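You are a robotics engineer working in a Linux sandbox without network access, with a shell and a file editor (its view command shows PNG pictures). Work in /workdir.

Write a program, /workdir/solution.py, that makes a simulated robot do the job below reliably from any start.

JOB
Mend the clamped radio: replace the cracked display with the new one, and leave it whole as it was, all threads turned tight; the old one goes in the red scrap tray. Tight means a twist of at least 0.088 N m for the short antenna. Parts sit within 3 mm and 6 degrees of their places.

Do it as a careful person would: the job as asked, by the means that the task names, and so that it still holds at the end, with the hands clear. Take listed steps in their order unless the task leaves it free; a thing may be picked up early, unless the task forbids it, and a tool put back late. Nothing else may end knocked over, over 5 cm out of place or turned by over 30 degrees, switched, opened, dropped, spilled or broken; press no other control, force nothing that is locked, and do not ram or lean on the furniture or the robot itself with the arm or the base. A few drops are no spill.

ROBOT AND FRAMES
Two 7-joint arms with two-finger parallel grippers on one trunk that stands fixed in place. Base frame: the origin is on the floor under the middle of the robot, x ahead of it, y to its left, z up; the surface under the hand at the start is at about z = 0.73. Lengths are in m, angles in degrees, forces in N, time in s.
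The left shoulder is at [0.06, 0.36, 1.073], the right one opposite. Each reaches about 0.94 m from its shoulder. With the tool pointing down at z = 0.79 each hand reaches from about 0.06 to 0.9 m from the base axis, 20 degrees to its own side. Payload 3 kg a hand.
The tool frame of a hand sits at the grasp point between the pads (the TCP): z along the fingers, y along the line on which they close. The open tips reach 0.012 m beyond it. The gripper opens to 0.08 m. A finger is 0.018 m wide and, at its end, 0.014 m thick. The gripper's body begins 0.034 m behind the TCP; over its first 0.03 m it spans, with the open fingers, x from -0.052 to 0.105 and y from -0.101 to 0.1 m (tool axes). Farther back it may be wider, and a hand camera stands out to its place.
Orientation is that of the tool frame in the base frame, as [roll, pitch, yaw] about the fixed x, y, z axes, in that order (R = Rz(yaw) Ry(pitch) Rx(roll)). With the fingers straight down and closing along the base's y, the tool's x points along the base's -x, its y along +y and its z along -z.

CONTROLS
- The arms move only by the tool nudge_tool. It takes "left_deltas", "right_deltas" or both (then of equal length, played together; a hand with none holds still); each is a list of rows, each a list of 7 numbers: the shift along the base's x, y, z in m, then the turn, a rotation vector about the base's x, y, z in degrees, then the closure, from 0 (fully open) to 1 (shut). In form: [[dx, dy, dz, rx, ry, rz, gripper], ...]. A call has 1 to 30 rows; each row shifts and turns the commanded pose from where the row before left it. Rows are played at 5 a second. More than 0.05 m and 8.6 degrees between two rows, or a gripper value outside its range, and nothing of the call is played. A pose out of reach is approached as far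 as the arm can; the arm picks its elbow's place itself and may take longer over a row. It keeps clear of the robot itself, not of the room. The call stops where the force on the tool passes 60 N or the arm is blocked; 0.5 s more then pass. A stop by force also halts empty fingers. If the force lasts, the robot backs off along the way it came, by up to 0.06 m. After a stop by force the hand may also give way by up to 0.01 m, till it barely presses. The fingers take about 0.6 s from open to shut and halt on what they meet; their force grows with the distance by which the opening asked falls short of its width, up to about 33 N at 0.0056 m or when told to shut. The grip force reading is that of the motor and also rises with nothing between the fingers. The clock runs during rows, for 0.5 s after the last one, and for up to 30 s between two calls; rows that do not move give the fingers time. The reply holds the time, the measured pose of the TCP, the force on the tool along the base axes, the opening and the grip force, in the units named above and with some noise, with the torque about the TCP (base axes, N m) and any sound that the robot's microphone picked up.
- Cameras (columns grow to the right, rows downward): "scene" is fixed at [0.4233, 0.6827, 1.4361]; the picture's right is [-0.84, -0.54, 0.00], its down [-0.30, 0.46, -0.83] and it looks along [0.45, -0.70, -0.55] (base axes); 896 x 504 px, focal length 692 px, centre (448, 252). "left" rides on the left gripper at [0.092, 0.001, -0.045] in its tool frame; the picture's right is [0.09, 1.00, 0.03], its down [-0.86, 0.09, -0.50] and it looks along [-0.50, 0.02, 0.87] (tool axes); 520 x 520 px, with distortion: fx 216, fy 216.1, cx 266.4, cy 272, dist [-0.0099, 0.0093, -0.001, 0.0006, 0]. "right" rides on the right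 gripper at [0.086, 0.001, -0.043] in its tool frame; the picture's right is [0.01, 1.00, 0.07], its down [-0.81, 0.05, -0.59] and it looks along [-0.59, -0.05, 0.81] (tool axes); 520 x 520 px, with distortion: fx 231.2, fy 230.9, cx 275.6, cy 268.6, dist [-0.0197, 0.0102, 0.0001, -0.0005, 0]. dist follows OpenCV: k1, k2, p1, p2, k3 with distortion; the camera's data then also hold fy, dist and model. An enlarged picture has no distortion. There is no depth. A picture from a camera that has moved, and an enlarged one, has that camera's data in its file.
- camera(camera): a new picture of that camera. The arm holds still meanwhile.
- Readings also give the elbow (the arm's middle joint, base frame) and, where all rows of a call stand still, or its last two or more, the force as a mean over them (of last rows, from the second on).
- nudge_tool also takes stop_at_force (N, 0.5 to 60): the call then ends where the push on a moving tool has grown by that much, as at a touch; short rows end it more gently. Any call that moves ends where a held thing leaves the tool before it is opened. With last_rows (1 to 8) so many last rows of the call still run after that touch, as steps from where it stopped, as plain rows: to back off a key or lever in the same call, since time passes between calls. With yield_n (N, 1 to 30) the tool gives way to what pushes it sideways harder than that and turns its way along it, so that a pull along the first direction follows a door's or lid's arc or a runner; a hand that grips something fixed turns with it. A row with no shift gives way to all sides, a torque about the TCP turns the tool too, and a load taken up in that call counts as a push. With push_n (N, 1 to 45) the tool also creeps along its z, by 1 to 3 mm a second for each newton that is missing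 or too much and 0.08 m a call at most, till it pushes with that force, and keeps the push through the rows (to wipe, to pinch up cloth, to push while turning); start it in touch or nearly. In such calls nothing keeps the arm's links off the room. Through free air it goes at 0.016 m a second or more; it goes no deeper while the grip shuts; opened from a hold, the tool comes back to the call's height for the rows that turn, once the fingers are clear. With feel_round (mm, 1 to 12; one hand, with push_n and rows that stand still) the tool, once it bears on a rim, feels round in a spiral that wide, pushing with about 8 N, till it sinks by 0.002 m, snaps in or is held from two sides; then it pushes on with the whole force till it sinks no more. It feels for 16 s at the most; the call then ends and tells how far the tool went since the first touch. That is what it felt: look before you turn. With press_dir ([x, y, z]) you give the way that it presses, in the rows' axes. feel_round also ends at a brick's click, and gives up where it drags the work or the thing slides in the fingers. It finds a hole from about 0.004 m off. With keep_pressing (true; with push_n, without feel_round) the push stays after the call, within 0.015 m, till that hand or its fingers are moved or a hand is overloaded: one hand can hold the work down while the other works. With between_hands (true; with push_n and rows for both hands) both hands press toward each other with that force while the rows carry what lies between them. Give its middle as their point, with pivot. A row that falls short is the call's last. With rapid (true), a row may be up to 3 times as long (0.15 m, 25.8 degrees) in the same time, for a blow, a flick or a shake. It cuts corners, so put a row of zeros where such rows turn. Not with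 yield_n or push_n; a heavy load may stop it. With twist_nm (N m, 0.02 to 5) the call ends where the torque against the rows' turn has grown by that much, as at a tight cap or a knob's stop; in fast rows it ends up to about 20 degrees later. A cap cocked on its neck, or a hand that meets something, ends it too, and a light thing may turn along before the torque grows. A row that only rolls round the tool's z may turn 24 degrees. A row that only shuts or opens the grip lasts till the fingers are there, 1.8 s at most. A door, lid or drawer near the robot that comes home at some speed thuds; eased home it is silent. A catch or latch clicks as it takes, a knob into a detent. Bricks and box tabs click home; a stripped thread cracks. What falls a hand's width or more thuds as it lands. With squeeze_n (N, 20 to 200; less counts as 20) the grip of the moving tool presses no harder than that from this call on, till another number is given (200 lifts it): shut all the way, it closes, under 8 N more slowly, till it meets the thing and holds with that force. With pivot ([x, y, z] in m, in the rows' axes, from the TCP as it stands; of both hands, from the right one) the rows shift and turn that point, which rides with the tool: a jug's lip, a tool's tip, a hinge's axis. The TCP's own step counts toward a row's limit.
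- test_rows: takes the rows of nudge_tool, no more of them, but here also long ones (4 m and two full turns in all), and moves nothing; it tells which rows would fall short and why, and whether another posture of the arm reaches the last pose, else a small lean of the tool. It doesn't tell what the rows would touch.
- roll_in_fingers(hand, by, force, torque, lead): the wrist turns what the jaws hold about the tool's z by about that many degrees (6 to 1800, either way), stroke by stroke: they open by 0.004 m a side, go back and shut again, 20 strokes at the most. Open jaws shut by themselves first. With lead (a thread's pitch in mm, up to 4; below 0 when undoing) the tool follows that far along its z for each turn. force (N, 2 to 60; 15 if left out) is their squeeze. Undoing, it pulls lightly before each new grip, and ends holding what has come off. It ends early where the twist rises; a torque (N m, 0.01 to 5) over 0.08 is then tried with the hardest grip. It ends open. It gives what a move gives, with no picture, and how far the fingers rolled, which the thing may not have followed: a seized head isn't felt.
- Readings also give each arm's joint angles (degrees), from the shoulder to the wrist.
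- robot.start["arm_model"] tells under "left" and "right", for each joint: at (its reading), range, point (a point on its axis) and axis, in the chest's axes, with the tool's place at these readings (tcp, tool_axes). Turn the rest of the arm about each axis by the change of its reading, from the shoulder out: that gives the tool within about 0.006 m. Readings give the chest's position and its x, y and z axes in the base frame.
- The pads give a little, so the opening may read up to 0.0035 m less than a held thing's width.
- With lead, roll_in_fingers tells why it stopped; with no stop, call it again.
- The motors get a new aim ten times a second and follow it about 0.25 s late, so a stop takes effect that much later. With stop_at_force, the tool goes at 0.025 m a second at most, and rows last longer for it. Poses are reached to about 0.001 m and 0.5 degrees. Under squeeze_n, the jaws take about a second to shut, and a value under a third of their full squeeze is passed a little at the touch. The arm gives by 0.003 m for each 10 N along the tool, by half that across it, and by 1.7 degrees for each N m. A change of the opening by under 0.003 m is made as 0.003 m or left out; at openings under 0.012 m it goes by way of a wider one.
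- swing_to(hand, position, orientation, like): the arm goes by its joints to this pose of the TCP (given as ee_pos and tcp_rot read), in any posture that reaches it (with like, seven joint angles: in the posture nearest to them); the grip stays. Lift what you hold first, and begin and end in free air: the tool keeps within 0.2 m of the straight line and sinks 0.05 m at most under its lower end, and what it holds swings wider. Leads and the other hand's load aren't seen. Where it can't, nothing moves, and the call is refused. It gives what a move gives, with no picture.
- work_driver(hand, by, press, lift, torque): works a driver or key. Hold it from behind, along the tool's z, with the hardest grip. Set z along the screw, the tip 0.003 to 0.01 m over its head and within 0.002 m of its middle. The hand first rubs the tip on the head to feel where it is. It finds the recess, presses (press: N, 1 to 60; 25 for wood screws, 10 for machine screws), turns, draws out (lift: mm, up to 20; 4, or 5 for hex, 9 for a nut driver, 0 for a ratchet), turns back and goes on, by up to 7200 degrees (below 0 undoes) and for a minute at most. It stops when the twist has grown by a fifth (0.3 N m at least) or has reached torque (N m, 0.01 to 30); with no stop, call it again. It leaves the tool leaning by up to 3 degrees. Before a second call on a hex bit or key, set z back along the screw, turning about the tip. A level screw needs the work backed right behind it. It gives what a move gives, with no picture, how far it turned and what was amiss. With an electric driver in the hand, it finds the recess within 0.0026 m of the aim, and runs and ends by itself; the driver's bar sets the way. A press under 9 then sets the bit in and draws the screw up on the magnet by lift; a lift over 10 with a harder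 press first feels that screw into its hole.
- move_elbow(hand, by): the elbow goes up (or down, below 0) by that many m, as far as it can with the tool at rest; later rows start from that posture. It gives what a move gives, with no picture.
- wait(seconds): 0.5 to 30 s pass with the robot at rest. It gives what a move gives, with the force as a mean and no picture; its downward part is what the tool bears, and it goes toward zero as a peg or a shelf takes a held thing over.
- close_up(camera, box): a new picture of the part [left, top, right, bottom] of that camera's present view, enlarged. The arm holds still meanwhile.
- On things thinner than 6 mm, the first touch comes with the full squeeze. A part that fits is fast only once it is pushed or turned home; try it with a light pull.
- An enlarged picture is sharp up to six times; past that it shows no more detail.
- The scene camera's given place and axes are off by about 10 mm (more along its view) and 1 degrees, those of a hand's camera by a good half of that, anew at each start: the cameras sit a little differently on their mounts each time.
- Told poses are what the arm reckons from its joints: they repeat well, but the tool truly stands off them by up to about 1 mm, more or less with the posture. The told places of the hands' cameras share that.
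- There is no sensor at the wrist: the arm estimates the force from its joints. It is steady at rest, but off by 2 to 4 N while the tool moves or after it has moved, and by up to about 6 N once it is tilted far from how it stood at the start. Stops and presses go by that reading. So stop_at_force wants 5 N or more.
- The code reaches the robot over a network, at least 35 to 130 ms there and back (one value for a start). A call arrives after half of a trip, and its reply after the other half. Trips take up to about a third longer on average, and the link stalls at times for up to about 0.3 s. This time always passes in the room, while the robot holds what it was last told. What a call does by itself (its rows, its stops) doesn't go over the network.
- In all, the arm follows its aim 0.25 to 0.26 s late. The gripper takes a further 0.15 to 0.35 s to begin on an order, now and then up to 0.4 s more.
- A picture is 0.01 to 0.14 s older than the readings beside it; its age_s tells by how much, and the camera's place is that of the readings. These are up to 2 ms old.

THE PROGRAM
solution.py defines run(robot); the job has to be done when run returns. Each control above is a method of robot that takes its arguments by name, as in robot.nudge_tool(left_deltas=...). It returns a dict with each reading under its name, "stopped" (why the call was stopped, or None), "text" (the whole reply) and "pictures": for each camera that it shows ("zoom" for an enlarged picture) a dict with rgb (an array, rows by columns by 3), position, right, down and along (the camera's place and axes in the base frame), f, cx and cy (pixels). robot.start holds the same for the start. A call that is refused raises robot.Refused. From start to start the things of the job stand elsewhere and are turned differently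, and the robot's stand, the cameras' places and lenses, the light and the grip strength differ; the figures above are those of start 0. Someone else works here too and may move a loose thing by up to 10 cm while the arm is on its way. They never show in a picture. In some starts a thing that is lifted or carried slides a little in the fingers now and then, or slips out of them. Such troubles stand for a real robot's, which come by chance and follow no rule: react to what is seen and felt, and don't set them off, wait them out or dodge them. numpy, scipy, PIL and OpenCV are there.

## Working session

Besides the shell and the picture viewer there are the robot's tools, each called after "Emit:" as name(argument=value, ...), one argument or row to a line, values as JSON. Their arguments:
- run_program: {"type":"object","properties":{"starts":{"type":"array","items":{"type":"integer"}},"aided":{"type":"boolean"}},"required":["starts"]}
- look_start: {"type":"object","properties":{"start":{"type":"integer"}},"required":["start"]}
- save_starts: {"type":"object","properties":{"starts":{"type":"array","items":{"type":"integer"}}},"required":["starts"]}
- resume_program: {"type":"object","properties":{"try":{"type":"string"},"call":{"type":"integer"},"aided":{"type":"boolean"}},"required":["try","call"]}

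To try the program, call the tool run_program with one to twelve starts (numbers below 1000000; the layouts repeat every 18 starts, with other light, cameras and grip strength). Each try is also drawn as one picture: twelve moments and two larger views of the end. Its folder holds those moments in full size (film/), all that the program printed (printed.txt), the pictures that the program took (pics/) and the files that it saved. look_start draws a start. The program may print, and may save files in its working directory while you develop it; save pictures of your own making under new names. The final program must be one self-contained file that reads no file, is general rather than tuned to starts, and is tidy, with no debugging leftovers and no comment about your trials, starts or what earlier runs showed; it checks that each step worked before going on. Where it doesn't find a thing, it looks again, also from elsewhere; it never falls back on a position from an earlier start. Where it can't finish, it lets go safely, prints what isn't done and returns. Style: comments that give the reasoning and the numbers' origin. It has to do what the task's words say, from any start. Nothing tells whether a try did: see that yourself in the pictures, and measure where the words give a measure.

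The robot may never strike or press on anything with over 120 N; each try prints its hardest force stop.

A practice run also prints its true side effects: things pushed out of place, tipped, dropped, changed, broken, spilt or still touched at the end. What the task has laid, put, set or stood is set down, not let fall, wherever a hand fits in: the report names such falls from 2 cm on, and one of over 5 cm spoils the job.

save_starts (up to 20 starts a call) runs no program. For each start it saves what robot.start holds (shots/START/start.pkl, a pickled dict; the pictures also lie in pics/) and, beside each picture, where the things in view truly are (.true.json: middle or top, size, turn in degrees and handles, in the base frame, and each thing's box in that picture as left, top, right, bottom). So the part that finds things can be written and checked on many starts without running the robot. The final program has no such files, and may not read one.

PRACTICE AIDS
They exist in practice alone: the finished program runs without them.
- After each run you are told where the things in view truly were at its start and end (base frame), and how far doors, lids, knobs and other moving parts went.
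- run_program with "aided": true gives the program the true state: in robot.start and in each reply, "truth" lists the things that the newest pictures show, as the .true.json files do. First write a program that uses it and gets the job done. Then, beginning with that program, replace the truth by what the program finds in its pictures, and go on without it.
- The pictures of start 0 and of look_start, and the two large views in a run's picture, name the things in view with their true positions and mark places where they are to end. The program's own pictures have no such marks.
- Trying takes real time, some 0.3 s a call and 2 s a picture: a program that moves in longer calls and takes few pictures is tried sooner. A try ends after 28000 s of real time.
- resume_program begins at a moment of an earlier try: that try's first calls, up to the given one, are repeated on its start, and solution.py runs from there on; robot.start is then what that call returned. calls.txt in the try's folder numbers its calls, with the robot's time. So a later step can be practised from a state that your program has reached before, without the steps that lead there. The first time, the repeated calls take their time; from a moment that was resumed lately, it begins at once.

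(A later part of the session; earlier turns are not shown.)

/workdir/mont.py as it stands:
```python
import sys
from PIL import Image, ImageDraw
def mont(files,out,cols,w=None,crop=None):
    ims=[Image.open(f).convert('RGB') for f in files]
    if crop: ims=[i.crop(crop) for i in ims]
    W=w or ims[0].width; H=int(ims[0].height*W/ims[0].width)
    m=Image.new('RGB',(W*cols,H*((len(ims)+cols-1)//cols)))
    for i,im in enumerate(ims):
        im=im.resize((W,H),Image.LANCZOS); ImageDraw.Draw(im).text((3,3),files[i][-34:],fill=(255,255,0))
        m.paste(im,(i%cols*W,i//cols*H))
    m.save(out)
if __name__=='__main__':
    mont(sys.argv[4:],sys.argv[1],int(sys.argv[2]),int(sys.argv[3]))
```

Emit:
run_program(
  starts=[119,120,121,122,123,124,125,126,127,128,129,130],
)

```text
start 119: the program ran to its end; ended at 671 s after 367 calls; force stops 0; side effects: none; picture: runs/039_start119/film.png
truly, at the start (base frame, m): new display middle [0.573, -0.166, 0.71], turned -69.0 degrees; radio housing middle [0.581, 0.017, 0.787], turned -84.0 degrees; channel knob middle [0.588, 0.015, 0.86], turned -84.0 degrees; volume knob middle [0.59, -0.003, 0.859], turned -84.0 degrees; short antenna middle [0.586, 0.037, 0.894], turned -84.0 degrees; cracked display middle [0.574, 0.016, 0.818], turned -84.0 degrees; red scrap tray top [0.698, -0.069, 0.693], turned -176.0 degrees; swab tube middle [0.54, 0.326, 0.724], turned -111.0 degrees; antenna holder middle [0.705, 0.336, 0.702], turned 108.0 degrees; air blower middle [0.608, 0.435, 0.742], turned -36.0 degrees; dusting brush middle [0.499, 0.433, 0.729], turned -34.0 degrees; battery pocket middle [0.653, -0.547, 0.749], turned -84.0 degrees
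truly, at the end (base frame, m): new display middle [0.574, 0.015, 0.818], turned -84.0 degrees; radio housing middle [0.582, 0.017, 0.787], turned -84.0 degrees; channel knob middle [0.588, 0.015, 0.86], turned -85.0 degrees; volume knob middle [0.59, -0.003, 0.859], turned -86.0 degrees; short antenna middle [0.586, 0.037, 0.894], turned -141.0 degrees; cracked display middle [0.698, -0.069, 0.714], turned -150.0 degrees; red scrap tray top [0.698, -0.069, 0.693], turned -176.0 degrees; battery pocket middle [0.558, -0.621, 0.749], turned -85.0 degrees; dusting brush middle [0.499, 0.433, 0.729], turned -34.0 degrees; bottle cap middle [0.376, 0.491, 0.702], turned 66.0 degrees; cleaning caddy middle [0.446, 0.645, 0.702], turned -84.0 degrees; brush cap middle [0.428, 0.424, 0.709], turned 73.0 degrees; battery pocket middle [0.653, -0.547, 0.749], turned -84.0 degrees; air blower middle [0.608, 0.435, 0.742], turned -36.0 degrees; cleaner bottle middle [0.654, 0.482, 0.734], turned -32.0 degrees; swab tube middle [0.54, 0.326, 0.724], turned -111.0 degrees
The radio is mended.

start 120: the program ran to its end; ended at 665 s after 358 calls; force stops 0; side effects: none; picture: runs/039_start120/film.png
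truly, at the start (base frame, m): new display middle [0.615, 0.037, 0.705], turned 120.0 degrees; radio housing middle [0.751, 0.077, 0.776], turned -79.0 degrees; channel knob middle [0.759, 0.077, 0.844], turned -79.0 degrees; volume knob middle [0.762, 0.057, 0.842], turned -79.0 degrees; short antenna middle [0.754, 0.099, 0.875], turned -79.0 degrees; cracked display middle [0.744, 0.076, 0.805], turned -79.0 degrees; red scrap tray top [0.679, -0.081, 0.69], turned 81.0 degrees; scrap tray middle [0.679, -0.081, 0.697], turned 81.0 degrees; swab tube middle [0.688, 0.38, 0.721], turned -43.0 degrees; battery pocket middle [0.821, -0.481, 0.751], turned -83.0 degrees; air blower middle [0.777, 0.385, 0.739], turned -46.0 degrees; tube cap middle [0.54, 0.354, 0.696], turned 91.0 degrees; brush cap middle [0.643, 0.458, 0.706], turned 47.0 degrees; dusting brush middle [0.696, 0.488, 0.727], turned -64.0 degrees
truly, at the end (base frame, m): new display middle [0.744, 0.075, 0.805], turned -78.0 degrees; radio housing middle [0.751, 0.076, 0.776], turned -79.0 degrees; channel knob middle [0.759, 0.077, 0.844], turned -79.0 degrees; volume knob middle [0.762, 0.057, 0.842], turned -79.0 degrees; short antenna middle [0.754, 0.099, 0.875], turned 142.0 degrees; cracked display middle [0.68, -0.083, 0.709], turned -135.0 degrees; red scrap tray top [0.679, -0.082, 0.69], turned 81.0 degrees; bottle cap middle [0.521, 0.447, 0.698], turned 88.0 degrees; cleaning caddy middle [0.561, 0.629, 0.699], turned -82.0 degrees; brush cap middle [0.643, 0.458, 0.706], turned 47.0 degrees; tube cap middle [0.54, 0.354, 0.696], turned 91.0 degrees; dusting brush middle [0.696, 0.488, 0.727], turned -64.0 degrees; swab tube middle [0.688, 0.38, 0.721], turned -43.0 degrees;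 cleaner bottle middle [0.766, 0.533, 0.731], turned -84.0 degrees
The radio is mended.

start 121: the program ran to its end; ended at 726 s after 390 calls; force stops 0; side effects: none; picture: runs/039_start121/film.png
truly, at the start (base frame, m): 
truly, at the end (base frame, m): new display middle [0.594, 0.048, 0.793], turned -96.0 degrees; radio housing middle [0.6, 0.048, 0.765], turned -95.0 degrees; channel knob middle [0.607, 0.045, 0.831], turned -97.0 degrees; volume knob middle [0.606, 0.027, 0.83], turned -74.0 degrees; short antenna middle [0.609, 0.066, 0.862], turned -165.0 degrees; cracked display middle [0.704, 0.01, 0.699], turned 105.0 degrees; red scrap tray top [0.707, 0.009, 0.68], turned 68.0 degrees; battery pocket middle [0.456, -0.512, 0.745], turned -125.0 degrees; battery pocket middle [0.58, -0.491, 0.745], turned -70.0 degrees; dusting brush middle [0.561, 0.453, 0.713], turned -109.0 degrees; bottle cap middle [0.507, 0.455, 0.688], turned 92.0 degrees; tube cap middle [0.436, 0.422, 0.685], turned 38.0 degrees; cleaning caddy middle [0.606, 0.605, 0.688], turned -94.0 degrees; brush cap middle [0.504, 0.366, 0.694], turned 50.0 degrees; charger cover middle [0.752, -0.589, 0.766], turned -57.0 degrees; swab tube middle [0.67, 0.421, 0.708], turned -141.0 degrees
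The radio is mended.

start 122: the program ran to its end; ended at 764 s after 433 calls; force stops 0; side effects: none; picture: runs/039_start122/film.png
truly, at the start (base frame, m): new display middle [0.518, 0.131, 0.745], turned 100.0 degrees; radio housing middle [0.683, 0.189, 0.816], turned -81.0 degrees; channel knob middle [0.689, 0.189, 0.884], turned -81.0 degrees; volume knob middle [0.692, 0.17, 0.882], turned -81.0 degrees; short antenna middle [0.686, 0.21, 0.915], turned -81.0 degrees; cracked display middle [0.675, 0.188, 0.845], turned -81.0 degrees; red scrap tray top [0.593, -0.013, 0.73], turned -64.0 degrees; swab tube middle [0.605, 0.489, 0.76], turned -65.0 degrees; brush cap middle [0.567, 0.581, 0.745], turned 137.0 degrees; tube cap middle [0.436, 0.543, 0.736], turned 133.0 degrees; scrap tray middle [0.593, -0.013, 0.737], turned -64.0 degrees; antenna holder middle [0.733, 0.439, 0.737], turned -91.0 degrees; dusting brush middle [0.596, 0.651, 0.765], turned -45.0 degrees; bottle cap middle [0.436, 0.628, 0.738], turned 101.0 degrees; cleaner bottle middle [0.674, 0.639, 0.769], turned -102.0 degrees
truly, at the end (base frame, m): new display middle [0.675, 0.188, 0.845], turned -81.0 degrees; radio housing middle [0.682, 0.19, 0.816], turned -81.0 degrees; channel knob middle [0.689, 0.189, 0.884], turned -81.0 degrees; volume knob middle [0.692, 0.17, 0.882], turned 78.0 degrees; short antenna middle [0.686, 0.21, 0.915], turned -111.0 degrees; cracked display middle [0.594, -0.013, 0.749], turned -105.0 degrees; red scrap tray top [0.593, -0.013, 0.73], turned -64.0 degrees; tube cap middle [0.436, 0.543, 0.736], turned 133.0 degrees; bottle cap middle [0.436, 0.628, 0.738], turned 101.0 degrees; brush cap middle [0.567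, 0.581, 0.745], turned 137.0 degrees; dusting brush middle [0.596, 0.651, 0.765], turned -45.0 degrees; swab tube middle [0.605, 0.489, 0.76], turned -65.0 degrees; cleaner bottle middle [0.674, 0.639, 0.769], turned -102.0 degrees; cleaning caddy middle [0.518, 0.799, 0.739], turned -78.0 degrees; antenna holder middle [0.733, 0.439, 0.737], turned -91.0 degrees; battery pocket middle [0.755, -0.448, 0.748], turned -101.0 degrees
The radio is mended.

start 123: the program ran to its end; ended at 645 s after 342 calls; force stops 0; side effects: none; picture: runs/039_start123/film.png
truly, at the start (base frame, m): new display middle [0.695, 0.033, 0.749], turned 153.0 degrees; radio housing middle [0.648, -0.088, 0.822], turned -103.0 degrees; channel knob middle [0.654, -0.091, 0.891], turned -103.0 degrees; volume knob middle [0.65, -0.109, 0.889], turned -103.0 degrees; short antenna middle [0.659, -0.07, 0.923], turned -103.0 degrees; cracked display middle [0.642, -0.086, 0.851], turned -103.0 degrees; red scrap tray top [0.556, -0.252, 0.734], turned 92.0 degrees; scrap tray middle [0.556, -0.252, 0.741], turned 92.0 degrees; brush cap middle [0.673, 0.227, 0.748], turned 118.0 degrees; tube cap middle [0.594, 0.299, 0.739], turned 102.0 degrees; display holder middle [0.741, -0.33, 0.738], turned -37.0 degrees; dusting brush middle [0.716, 0.308, 0.767], turned -136.0 degrees
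truly, at the end (base frame, m): new display middle [0.642, -0.086, 0.851], turned -103.0 degrees; radio housing middle [0.648, -0.089, 0.822], turned -103.0 degrees; channel knob middle [0.654, -0.091, 0.891], turned -78.0 degrees; volume knob middle [0.65, -0.109, 0.889], turned -79.0 degrees; short antenna middle [0.659, -0.07, 0.923], turned -167.0 degrees; cracked display middle [0.555, -0.252, 0.753], turned 135.0 degrees; red scrap tray top [0.556, -0.252, 0.734], turned 92.0 degrees; battery pocket middle [0.431, -0.673, 0.747], turned -55.0 degrees; battery pocket middle [0.577, -0.645, 0.747], turned -118.0 degrees; bottle cap middle [0.576, 0.369, 0.741], turned 41.0 degrees; charger cover middle [0.695, -0.733, 0.769], turned -125.0 degrees; tube cap middle [0.594, 0.299, 0.739], turned 102.0 degrees; cleaning caddy middle [0.74, 0.507, 0.742], turned -105.0 degrees; scrap tray middle [0.556, -0.252, 0.741], turned 92.0 degrees; dusting brush middle [0.716, 0.308, 0.767], turned -136.0 degrees
The radio is mended.

start 124: the program ran to its end; ended at 618 s after 331 calls; force stops 0; side effects: none; picture: runs/039_start124/film.png
truly, at the start (base frame, m): new display middle [0.746, -0.036, 0.726], turned -175.0 degrees; radio housing middle [0.633, 0.082, 0.802], turned -82.0 degrees; channel knob middle [0.64, 0.081, 0.874], turned -82.0 degrees; volume knob middle [0.643, 0.063, 0.873], turned -82.0 degrees; short antenna middle [0.637, 0.103, 0.907], turned -82.0 degrees; cracked display middle [0.626, 0.081, 0.833], turned -82.0 degrees; red scrap tray top [0.611, -0.077, 0.71], turned -143.0 degrees; scrap tray middle [0.611, -0.077, 0.717], turned -143.0 degrees; battery pocket middle [0.638, -0.496, 0.759], turned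 -96.0 degrees
truly, at the end (base frame, m): new display middle [0.626, 0.082, 0.833], turned -82.0 degrees; radio housing middle [0.633, 0.083, 0.802], turned -82.0 degrees; channel knob middle [0.64, 0.081, 0.874], turned -114.0 degrees; volume knob middle [0.643, 0.063, 0.873], turned -82.0 degrees; short antenna middle [0.637, 0.103, 0.907], turned -95.0 degrees; cracked display middle [0.604, -0.085, 0.73], turned 165.0 degrees; red scrap tray top [0.612, -0.078, 0.71], turned -143.0 degrees; bottle cap middle [0.447, 0.554, 0.718], turned 107.0 degrees; dusting brush middle [0.579, 0.553, 0.746], turned -141.0 degrees; tube cap middle [0.403, 0.477, 0.716], turned 148.0 degrees; brush cap middle [0.536, 0.436, 0.726], turned 137.0 degrees; battery pocket middle [0.638, -0.496, 0.759], turned -96.0 degrees; cleaner bottle middle [0.65, 0.569, 0.75], turned -106.0 degrees; cleaning caddy middle [0.481, 0.713, 0.719], turned -85.0 degrees; swab tube middle [0.61, 0.424, 0.741], turned -122.0 degrees; battery pocket middle [0.721, -0.551, 0.759], turned -95.0 degrees
The radio is mended.

start 125: the program ran to its end; ended at 1728 s after 900 calls; force stops 0; side effects: none; picture: runs/039_start125/film.png
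truly, at the start (base frame, m): new display middle [0.784, -0.168, 0.713], turned 126.0 degrees; radio housing middle [0.652, -0.011, 0.789], turned -94.0 degrees; channel knob middle [0.658, -0.013, 0.861], turned -94.0 degrees; volume knob middle [0.657, -0.032, 0.859], turned -94.0 degrees; short antenna middle [0.66, 0.009, 0.894], turned -94.0 degrees; cracked display middle [0.644, -0.01, 0.819], turned -94.0 degrees; red scrap tray top [0.535, -0.182, 0.697], turned -107.0 degrees; scrap tray middle [0.535, -0.182, 0.705], turned -107.0 degrees
truly, at the end (base frame, m): new display middle [0.644, -0.011, 0.819], turned -94.0 degrees; radio housing middle [0.651, -0.011, 0.789], turned -93.0 degrees; channel knob middle [0.658, -0.013, 0.861], turned -49.0 degrees; volume knob middle [0.657, -0.032, 0.859], turned -168.0 degrees; short antenna middle [0.66, 0.009, 0.894], turned -69.0 degrees; cracked display middle [0.535, -0.183, 0.717], turned -150.0 degrees; red scrap tray top [0.535, -0.182, 0.697], turned -107.0 degrees; battery pocket middle [0.514, -0.595, 0.761], turned -119.0 degrees; battery pocket middle [0.581, -0.611, 0.761], turned -86.0 degrees; tube cap middle [0.489, 0.43, 0.702], turned 98.0 degrees; bottle cap middle [0.596, 0.497, 0.705], turned 49.0 degrees; brush cap middle [0.61, 0.402, 0.711], turned 133.0 degrees; charger cover middle [0.722, -0.667, 0.782], turned -96.0 degrees; cleaning caddy middle [0.652, 0.631, 0.705], turned -98.0 degrees; dusting brush middle [0.689, 0.443, 0.73], turned -58.0 degrees; swab tube middle [0.65, 0.348, 0.725], turned -130.0 degrees
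The radio is mended.

start 126: the program ran to its end; ended at 715 s after 384 calls; force stops 0; side effects: none; picture: runs/039_start126/film.png
truly, at the start (base frame, m): new display middle [0.9, -0.13, 0.75], turned 23.0 degrees; radio housing middle [0.699, 0.078, 0.825], turned -87.0 degrees; channel knob middle [0.706, 0.076, 0.897], turned -87.0 degrees; volume knob middle [0.707, 0.057, 0.896], turned -87.0 degrees; short antenna middle [0.705, 0.099, 0.93], turned -87.0 degrees; cracked display middle [0.692, 0.077, 0.856], turned -87.0 degrees; red scrap tray top [0.671, -0.069, 0.734], turned -139.0 degrees; display holder middle [0.78, -0.185, 0.738], turned 35.0 degrees; battery pocket middle [0.602, -0.517, 0.755], turned -122.0 degrees; scrap tray middle [0.671, -0.069, 0.741], turned -139.0 degrees; battery pocket middle [0.735, -0.506, 0.755], turned -103.0 degrees; brush cap middle [0.578, 0.395, 0.749], turned 93.0 degrees
truly, at the end (base frame, m): new display middle [0.692, 0.077, 0.856], turned -88.0 degrees; radio housing middle [0.699, 0.078, 0.825], turned -87.0 degrees; channel knob middle [0.706, 0.076, 0.897], turned -87.0 degrees; volume knob middle [0.707, 0.057, 0.896], turned -82.0 degrees; short antenna middle [0.705, 0.099, 0.93], turned 46.0 degrees; cracked display middle [0.675, -0.068, 0.754], turned -120.0 degrees; red scrap tray top [0.671, -0.069, 0.734], turned -139.0 degrees; bottle cap middle [0.516, 0.537, 0.742], turned 121.0 degrees; battery pocket middle [0.602, -0.517, 0.755], turned -122.0 degrees; dusting brush middle [0.63, 0.532, 0.77], turned -142.0 degrees; tube cap middle [0.563, 0.467, 0.74], turned 137.0 degrees; brush cap middle [0.578, 0.395, 0.749], turned 93.0 degrees; cleaning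 caddy middle [0.63, 0.669, 0.743], turned -93.0 degrees; swab tube middle [0.68, 0.408, 0.764], turned -114.0 degrees; battery pocket middle [0.735, -0.506, 0.755], turned -103.0 degrees; cleaner bottle middle [0.799, 0.522, 0.774], turned -85.0 degrees
The radio is mended.

start 127: the program ran to its end; ended at 705 s after 373 calls; force stops 0; side effects: none; picture: runs/039_start127/film.png
truly, at the start (base frame, m): new display middle [0.761, 0.014, 0.743], turned 4.0 degrees; radio housing middle [0.71, 0.104, 0.817], turned -82.0 degrees; channel knob middle [0.717, 0.103, 0.889], turned -82.0 degrees; volume knob middle [0.72, 0.084, 0.888], turned -82.0 degrees; short antenna middle [0.714, 0.125, 0.922], turned -82.0 degrees; cracked display middle [0.703, 0.103, 0.848], turned -82.0 degrees; red scrap tray top [0.536, 0.047, 0.726], turned -78.0 degrees; tube cap middle [0.509, 0.363, 0.733], turned 145.0 degrees; brush cap middle [0.51, 0.437, 0.743], turned 134.0 degrees; scrap tray middle [0.536, 0.047, 0.734], turned -78.0 degrees
truly, at the end (base frame, m): new display middle [0.702, 0.103, 0.848], turned -82.0 degrees; radio housing middle [0.71, 0.104, 0.817], turned -81.0 degrees; channel knob middle [0.717, 0.103, 0.889], turned -82.0 degrees; volume knob middle [0.72, 0.084, 0.888], turned -81.0 degrees; short antenna middle [0.714, 0.125, 0.922], turned -91.0 degrees; cracked display middle [0.538, 0.047, 0.747], turned -120.0 degrees; red scrap tray top [0.538, 0.047, 0.726], turned -78.0 degrees; bottle cap middle [0.53, 0.5, 0.736], turned 128.0 degrees; brush cap middle [0.51, 0.437, 0.743], turned 134.0 degrees; cleaning caddy middle [0.588, 0.642, 0.736], turned -88.0 degrees; dusting brush middle [0.636,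 0.458, 0.765], turned -129.0 degrees; tube cap middle [0.509, 0.363, 0.733], turned 145.0 degrees; swab tube middle [0.67, 0.397, 0.759], turned -134.0 degrees; cleaner bottle middle [0.778, 0.539, 0.769], turned -56.0 degrees; battery pocket middle [0.761, -0.454, 0.746], turned -93.0 degrees; air blower middle [0.816, 0.445, 0.778], turned -133.0 degrees
The radio is mended.

start 128: the program ran to its end; ended at 913 s after 573 calls; force stops 0; side effects: kit swabs tipped; kit swabs was pushed out of place; picture: runs/039_start128/film.png
truly, at the start (base frame, m): new display middle [0.654, 0.005, 0.733], turned -175.0 degrees; radio housing middle [0.627, 0.117, 0.802], turned -90.0 degrees; channel knob middle [0.634, 0.115, 0.867], turned -90.0 degrees; volume knob middle [0.634, 0.097, 0.865], turned -90.0 degrees; short antenna middle [0.634, 0.137, 0.897], turned -90.0 degrees; cracked display middle [0.62, 0.117, 0.829], turned -90.0 degrees; red scrap tray top [0.529, -0.051, 0.719], turned 100.0 degrees; brush cap middle [0.556, 0.435, 0.736], turned 85.0 degrees; tube cap middle [0.511, 0.463, 0.725], turned 73.0 degrees; swab tube middle [0.644, 0.419, 0.751], turned -77.0 degrees; bottle cap middle [0.441, 0.516, 0.728], turned 142.0 degrees; dusting brush middle [0.613, 0.524, 0.757], turned -50.0 degrees; scrap tray middle [0.529, -0.051, 0.726], turned 100.0 degrees; display holder middle [0.735, -0.104, 0.722], turned 48.0 degrees
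truly, at the end (base frame, m): new display middle [0.62, 0.117, 0.829], turned -89.0 degrees; radio housing middle [0.627, 0.117, 0.802], turned -90.0 degrees; channel knob middle [0.634, 0.115, 0.867], turned -89.0 degrees; volume knob middle [0.634, 0.097, 0.865], turned -111.0 degrees; short antenna middle [0.634, 0.137, 0.897], turned -150.0 degrees; cracked display middle [0.53, -0.051, 0.737], turned -120.0 degrees; red scrap tray top [0.529, -0.051, 0.719], turned 100.0 degrees; battery pocket middle [0.566, -0.53, 0.762], turned -125.0 degrees; bottle cap middle [0.441, 0.516, 0.728], turned 142.0 degrees; tube cap middle [0.511, 0.463, 0.725], turned 73.0 degrees; dusting brush middle [0.613, 0.524, 0.757], turned -50.0 degrees; battery pocket middle [0.634, -0.529, 0.762], turned -118.0 degrees; brush cap middle [0.556, 0.435, 0.736], turned 85.0 degrees; cleaning caddy middle [0.558, 0.662, 0.729], turned -90.0 degrees; swab tube middle [0.738, 0.501, 0.728], turned -4.0 degrees; air blower middle [0.763, 0.477, 0.769], turned -106.0 degrees
The radio is mended.

start 129: the program ran to its end; ended at 733 s after 404 calls; force stops 0; side effects: none; picture: runs/039_start129/film.png
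truly, at the start (base frame, m): new display middle [0.681, 0.127, 0.746], turned 142.0 degrees; radio housing middle [0.618, 0.052, 0.82], turned -92.0 degrees; channel knob middle [0.625, 0.05, 0.891], turned -92.0 degrees; volume knob middle [0.624, 0.032, 0.89], turned -92.0 degrees; short antenna middle [0.626, 0.072, 0.924], turned -92.0 degrees; cracked display middle [0.611, 0.053, 0.851], turned -92.0 degrees; red scrap tray top [0.503, -0.099, 0.729], turned 93.0 degrees; display holder middle [0.678, -0.147, 0.734], turned 34.0 degrees; scrap tray middle [0.503, -0.099, 0.736], turned 93.0 degrees
truly, at the end (base frame, m): radio housing middle [0.618, 0.052, 0.82], turned -92.0 degrees; channel knob middle [0.625, 0.05, 0.891], turned -91.0 degrees; volume knob middle [0.624, 0.032, 0.89], turned -92.0 degrees; short antenna middle [0.626, 0.072, 0.924], turned 129.0 degrees; cracked display middle [0.504, -0.099, 0.75], turned -120.0 degrees; red scrap tray top [0.503, -0.099, 0.729], turned 93.0 degrees; battery pocket middle [0.518, -0.588, 0.748], turned -101.0 degrees; dusting brush middle [0.573, 0.497, 0.763], turned -110.0 degrees; bottle cap middle [0.517, 0.477, 0.737], turned 71.0 degrees; cleaning caddy middle [0.56, 0.647, 0.738], turned -72.0 degrees; tube cap middle [0.536, 0.424, 0.735], turned 65.0 degrees; battery pocket middle [0.621, -0.58, 0.748], turned -89.0 degrees; swab tube middle [0.629, 0.46, 0.758], turned -44.0 degrees; brush cap middle [0.573, 0.377, 0.744], turned 66.0 degrees; charger cover middle [0.771, -0.595, 0.77], turned -122.0 degrees; cleaner bottle middle [0.765, 0.468, 0.767], turned -144.0 degrees
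The radio is mended.

start 130: the program ran to its end; ended at 663 s after 338 calls; force stops 0; side effects: none; picture: runs/039_start130/film.png
truly, at the start (base frame, m): new display middle [0.506, -0.213, 0.749], turned 76.0 degrees; radio housing middle [0.558, 0.008, 0.827], turned -92.0 degrees; channel knob middle [0.565, 0.006, 0.901], turned -92.0 degrees; volume knob middle [0.564, -0.013, 0.9], turned -92.0 degrees; short antenna middle [0.566, 0.028, 0.936], turned -92.0 degrees; red scrap tray top [0.652, -0.075, 0.731], turned 82.0 degrees; swab tube middle [0.594, 0.315, 0.76], turned -78.0 degrees
truly, at the end (base frame, m): new display middle [0.552, 0.008, 0.859], turned -92.0 degrees; radio housing middle [0.558, 0.008, 0.827], turned -92.0 degrees; channel knob middle [0.565, 0.006, 0.901], turned -58.0 degrees; volume knob middle [0.564, -0.013, 0.9], turned -64.0 degrees; short antenna middle [0.566, 0.028, 0.936], turned 138.0 degrees; cracked display middle [0.652, -0.077, 0.753], turned 105.0 degrees; red scrap tray top [0.653, -0.076, 0.732], turned 82.0 degrees; battery pocket middle [0.454, -0.641, 0.759], turned -56.0 degrees; dusting brush middle [0.587, 0.49, 0.765], turned -91.0 degrees; battery pocket middle [0.553, -0.66, 0.759], turned -130.0 degrees; bottle cap middle [0.449, 0.439, 0.74], turned 130.0 degrees; cleaning caddy middle [0.512, 0.649, 0.74], turned -86.0 degrees; brush cap middle [0.497, 0.416, 0.746], turned 85.0 degrees; cleaner bottle middle [0.619, 0.434, 0.769], turned -75.0 degrees; tube cap middle [0.425, 0.361, 0.737], turned 115.0 degrees; charger cover middle [0.736, -0.656, 0.781], turned -111.0 degrees
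The radio is mended.
```

```bash
cd /workdir; ls runs/039_start128 runs/039_start128/film; ls runs/039_start128/pics | wc -l; ls runs/039_start128/pics | grep png | tr '\n' ' ' | cut -c1-2500; echo; grep -v "nudge_tool$\|test_rows$\|swing_to$\|close_up$" runs/039_start128/calls.txt | tr '\n' ';' | cut -c1-1500; echo;  grep -v "nudge_tool$\|test_rows$\|swing_to$\|close_up$" runs/039_start125/calls.txt | tr '\n' ';' | cut -c1-2000
```

```text
runs/039_start128:
calls.txt
film
film.png
pics
printed.txt
solution.py

runs/039_start128/film:
00_0s.png
01_34s.png
02_72s.png
03_91s.png
04_195s.png
05_242s.png
06_303s.png
07_393s.png
08_490s.png
09_573s.png
10_709s.png
11_913s.png
316
000_left.png 000_right.png 000_scene.png 008_left.png 010_zoom.png 012_zoom.png 013_zoom.png 017_left.png 020_left.png 024_left.png 027_left.png 030_left.png 035_zoom.png 038_zoom.png 040_zoom.png 056_zoom.png 057_zoom.png 058_zoom.png 059_zoom.png 060_zoom.png 063_zoom.png 064_zoom.png 065_zoom.png 066_zoom.png 067_zoom.png 068_zoom.png 072_zoom.png 073_zoom.png 074_zoom.png 075_zoom.png 076_zoom.png 077_zoom.png 080_zoom.png 081_zoom.png 082_zoom.png 083_zoom.png 084_zoom.png 088_zoom.png 089_zoom.png 090_zoom.png 091_zoom.png 092_zoom.png 093_zoom.png 115_zoom.png 120_zoom.png 126_zoom.png 137_zoom.png 141_zoom.png 147_zoom.png 156_zoom.png 161_zoom.png 166_zoom.png 183_zoom.png 191_left.png 194_left.png 197_left.png 201_left.png 204_left.png 208_zoom.png 209_zoom.png 210_zoom.png 211_zoom.png 212_zoom.png 213_zoom.png 216_zoom.png 217_zoom.png 218_zoom.png 219_zoom.png 220_zoom.png 221_zoom.png 224_zoom.png 225_zoom.png 226_zoom.png 227_zoom.png 228_zoom.png 229_zoom.png 232_zoom.png 233_zoom.png 234_zoom.png 235_zoom.png 236_zoom.png 237_zoom.png 240_zoom.png 241_zoom.png 242_zoom.png 243_zoom.png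 244_zoom.png 245_zoom.png 260_zoom.png 265_zoom.png 266_zoom.png 271_zoom.png 280_right.png 282_zoom.png 284_zoom.png 285_zoom.png 289_zoom.png 300_zoom.png 305_zoom.png 313_zoom.png 326_zoom.png 335_zoom.png 343_zoom.png 357_zoom.png 362_zoom.png 370_zoom.png 382_zoom.png 391_zoom.png 396_zoom.png 408_zoom.png 421_zoom.png 426_zoom.png 439_left.png 443_left.png 446_left.png 450_left.png 453_left.png 456_zoom.png 457_zoom.png 458_zoom.png 459_zoom.png 460_zoom.png 463_zoom.png 464_zoom.png 465_zoom.png 466_zoom.png 467_zoom.png 468_zoom.png 471_zoom.png 472_zoom.png 473_zoom.png 474_zoom.png 475_zoom.png 476_zoom.png 479_zoom.png 480_zoom.png 481_zoom.png 482_zoom.png 483_zoom.png 484_zoom.png 487_zoom.png 488_zoom.png 489_zoom.png 490_zoom.png 491_zoom.png 492_zoom.png 506_zoom.png 522_zoom.png 527_zoom.png 536_zoom.png 547_zoom.png 553_zoom.png 559_zoom.png 571_zoom.png 584_zoom.png 589_zoom.png 601_zoom.png 612_zoom.png 

7 8.3 s camera;15 15.0 s camera;18 17.8 s camera;21 20.8 s camera;24 23.1 s camera;27 25.7 s camera;92 195.3 s roll_in_fingers;97 214.7 s roll_in_fingers;168 312.1 s camera;171 314.9 s camera;174 317.7 s camera;177 320.0 s camera;180 322.4 s camera;252 415.5 s camera;404 635.6 s camera;407 638.4 s camera;410 641.3 s camera;414 644.8 s camera;417 647.3 s camera;566 891.9 s roll_in_fingers;567 904.2 s roll_in_fingers;

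7 9.0 s camera;15 16.6 s camera;18 19.6 s camera;21 22.7 s camera;24 25.2 s camera;27 28.1 s camera;92 209.2 s roll_in_fingers;97 227.8 s roll_in_fingers;144 293.2 s camera;147 296.2 s camera;150 299.4 s camera;153 301.9 s camera;156 304.7 s camera;247 408.9 s camera;449 724.5 s camera;452 727.4 s camera;455 731.3 s camera;458 733.9 s camera;461 737.4 s camera;602 957.9 s roll_in_fingers;607 983.8 s roll_in_fingers;608 996.2 s roll_in_fingers;632 1099.3 s roll_in_fingers;637 1118.3 s roll_in_fingers;704 1260.5 s roll_in_fingers;709 1287.2 s roll_in_fingers;710 1299.5 s roll_in_fingers;734 1409.9 s roll_in_fingers;739 1429.2 s roll_in_fingers;770 1471.3 s camera;773 1474.3 s camera;776 1477.5 s camera;779 1480.0 s camera;782 1482.8 s camera;888 1670.6 s roll_in_fingers;893 1706.2 s roll_in_fingers;894 1718.7 s roll_in_fingers;
```

View /workdir/runs/039_start128/film.png

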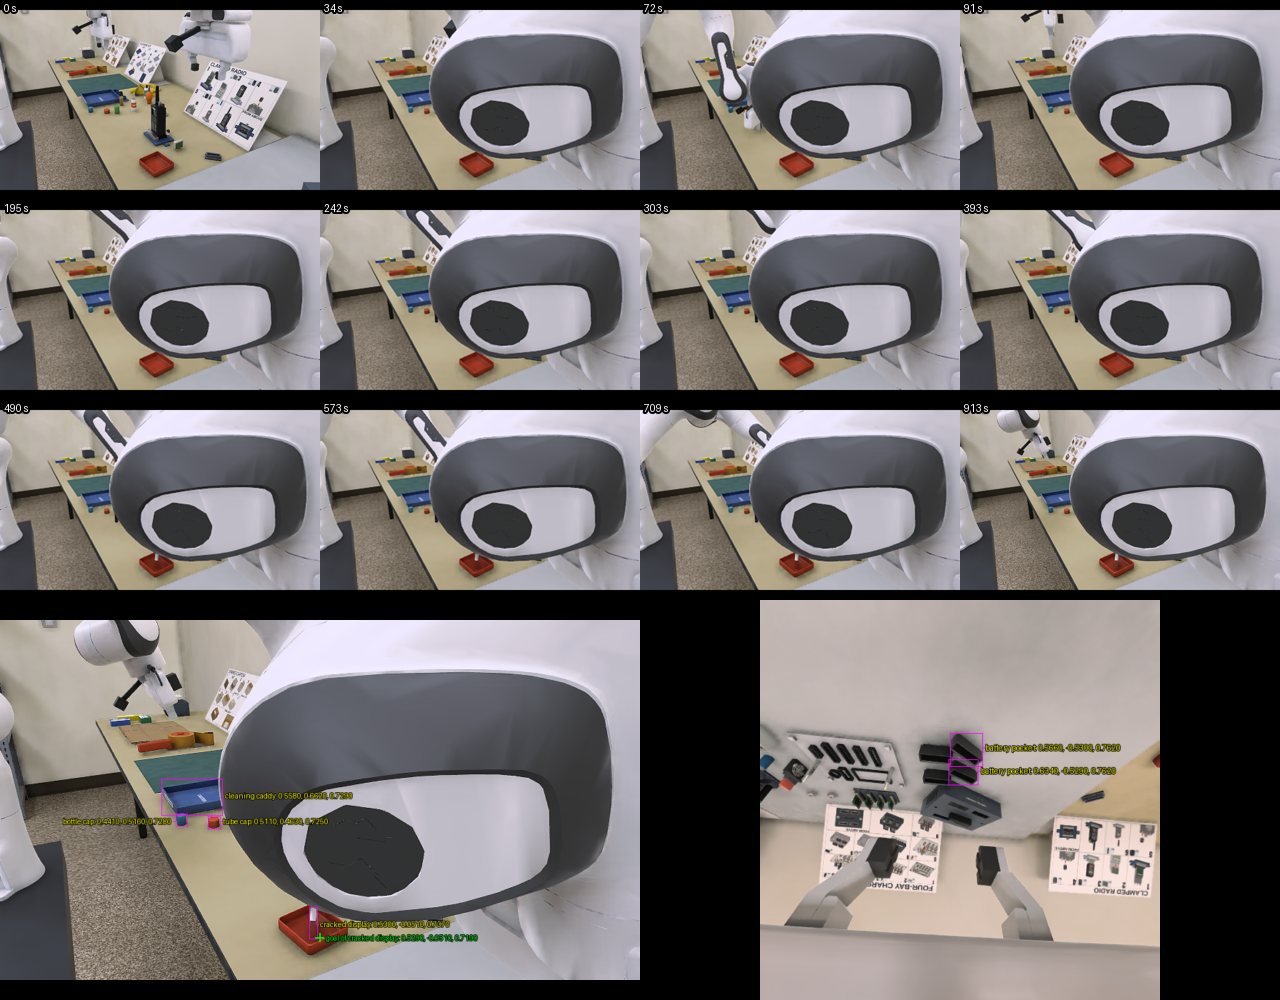

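```bash
cd /workdir && P=runs/039_start128/pics && ls $P | wc -l && python mont.py /tmp/v.png 3 480 $P/017_left.png $P/166_zoom.png $P/183_zoom.png $P/201_left.png $P/204_left.png $P/439_left.png && sed -n 145,170p runs/039_start128/calls.txt | tr '\n' ';'
```

```text
316
145 278.3 s close_up;146 278.4 s test_rows;147 281.2 s nudge_tool;148 282.4 s swing_to;149 283.2 s nudge_tool;150 284.3 s nudge_tool;151 285.3 s nudge_tool;152 287.2 s nudge_tool;153 288.2 s nudge_tool;154 291.1 s nudge_tool;155 292.9 s nudge_tool;156 293.8 s nudge_tool;157 294.8 s nudge_tool;158 301.3 s nudge_tool;159 303.3 s nudge_tool;160 303.3 s close_up;161 303.6 s test_rows;162 303.8 s test_rows;163 306.5 s nudge_tool;164 307.8 s nudge_tool;165 307.9 s test_rows;166 310.6 s nudge_tool;167 312.0 s nudge_tool;168 312.1 s camera;169 312.1 s test_rows;170 314.8 s nudge_tool;
```

View /tmp/v.png

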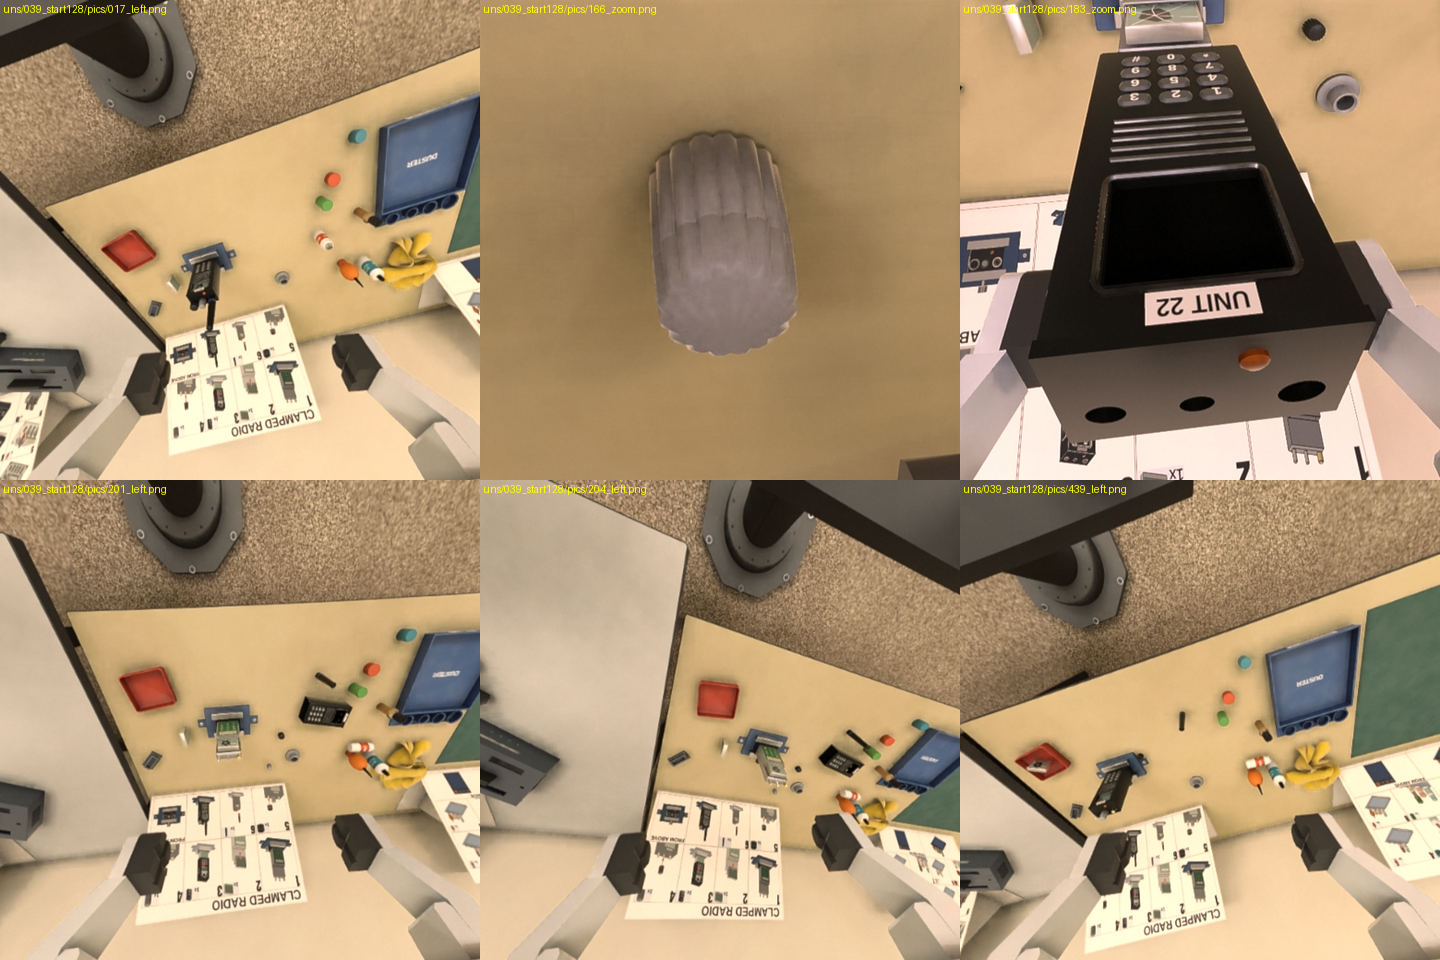

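```bash
cd /workdir; sed -n '606,632p;708,734p;893,900p' runs/039_start125/calls.txt | sed 's/nudge_tool/n/;s/ s / /' | tr '\n' ';'; echo; ls runs/039_start125/pics | grep png | awk -F_ '$1>620' | tr '\n' ' '
```

```text
606 967.5 n;607 983.8 roll_in_fingers;608 996.2 roll_in_fingers;609 997.1 n;610 998.5 n;611 1000.3 n;612 1000.5 close_up;613 1001.7 n;614 1001.8 test_rows;615 1008.5 n;616 1009.3 n;617 1011.1 n;618 1011.2 close_up;619 1014.1 n;620 1014.2 close_up;621 1016.9 n;622 1017.0 close_up;623 1017.2 test_rows;624 1018.8 n;625 1019.9 n;626 1023.3 n;627 1024.3 n;628 1027.8 n;629 1030.0 n;630 1031.0 n;631 1032.1 n;632 1099.3 roll_in_fingers;708 1270.0 n;709 1287.2 roll_in_fingers;710 1299.5 roll_in_fingers;711 1300.3 n;712 1301.8 n;713 1303.6 n;714 1303.7 close_up;715 1305.0 n;716 1305.1 test_rows;717 1311.8 n;718 1312.6 n;719 1314.2 n;720 1314.4 close_up;721 1317.2 n;722 1317.3 close_up;723 1320.0 n;724 1320.1 close_up;725 1320.3 test_rows;726 1321.9 n;727 1323.0 n;728 1326.6 n;729 1327.6 n;730 1331.0 n;731 1333.3 n;732 1334.3 n;733 1335.3 n;734 1409.9 roll_in_fingers;893 1706.2 roll_in_fingers;894 1718.7 roll_in_fingers;895 1719.5 n;896 1721.0 n;897 1722.8 n;898 1722.9 close_up;899 1723.1 test_rows;900 1727.5 n;
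622_zoom.png 627_zoom.png 639_zoom.png 655_zoom.png 662_zoom.png 664_zoom.png 666_zoom.png 684_zoom.png 690_zoom.png 721_zoom.png 725_zoom.png 730_zoom.png 734_zoom.png 746_zoom.png 761_zoom.png 767_zoom.png 769_zoom.png 771_zoom.png 790_zoom.png 796_zoom.png 800_zoom.png 805_zoom.png 809_zoom.png 819_left.png 822_left.png 825_left.png 828_left.png 831_left.png 835_zoom.png 836_zoom.png 837_zoom.png 838_zoom.png 839_zoom.png 840_zoom.png 843_zoom.png 844_zoom.png 845_zoom.png 846_zoom.png 847_zoom.png 848_zoom.png 851_zoom.png 852_zoom.png 853_zoom.png 854_zoom.png 855_zoom.png 856_zoom.png 859_zoom.png 860_zoom.png 861_zoom.png 862_zoom.png 863_zoom.png 866_zoom.png 867_zoom.png 868_zoom.png 869_zoom.png 870_zoom.png 871_zoom.png 880_zoom.png 891_zoom.png 896_zoom.png 905_zoom.png 918_zoom.png 950_zoom.png 
```

```bash
cd /workdir && P=runs/039_start125/pics && python mont.py /tmp/v.png 4 330 $P/639_zoom.png $P/655_zoom.png $P/761_zoom.png $P/950_zoom.png $P/662_zoom.png $P/664_zoom.png $P/666_zoom.png $P/684_zoom.png; cat $P/655_zoom.json | tr -d ' \n' | cut -c1-600; echo; for r in 032 035 037 038; do for d in runs/${r}_start*; do grep "still antenna" $d/log.txt | tail -1 | awk '{printf "%s ", $4}'; done; echo; done; grep -h "seat antenna" runs/*/log.txt | head
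```

```text
{"position":[0.7453,0.0106,1.0153],"right":[-0.1644,-0.9864,-0.0038],"down":[-0.8015,0.1313,0.5833],"along":[-0.5749,0.099,-0.8122],"f":922.0,"cx":165.0,"cy":261.4,"age_s":0.024}

0.8 0.72 0.82 0.23 0.82 0.79 0.72 0.85 0.57 0.77 0.71 0.77 
0.73 0.83 0.85 0.76 0.77 0.63 0.76 0.76 0.71 0.59 0.72 0.77 
0.76 0.89 0.8 0.79 0.78 0.84 0.8 0.88 0.76 0.89 0.74 0.75 
0.74 0.73 0.81 0.85 0.74 0.57 0.77 0.8 0.71 0.76 0.79 0.77 
 214.3 seat antenna 0.1 [ 1.2 -0.5  2.6]
 218.3 seat antenna 0.82 [-0.2 -0.4  2.9]
 222.9 seat antenna 0.08 [1.6 0.4 2.3]
 660.4 seat antenna 0.75 [ 0.5 -2.2  0.3]
 526.8 seat antenna 0.09 [ 1.1 -1.2  1.3]
 220.4 seat antenna 0.08 [ 0.5 -0.5  4.7]
 220.0 seat antenna 0.15 [-0.1 -0.9  3.6]
2822.8 seat antenna 0.13 [-0.6  0.1  4.1]
 226.1 seat antenna 0.08 [ 0.4 -1.3  3. ]
 228.5 seat antenna 0.1 [ 1.7 -1.4  3.1]
```

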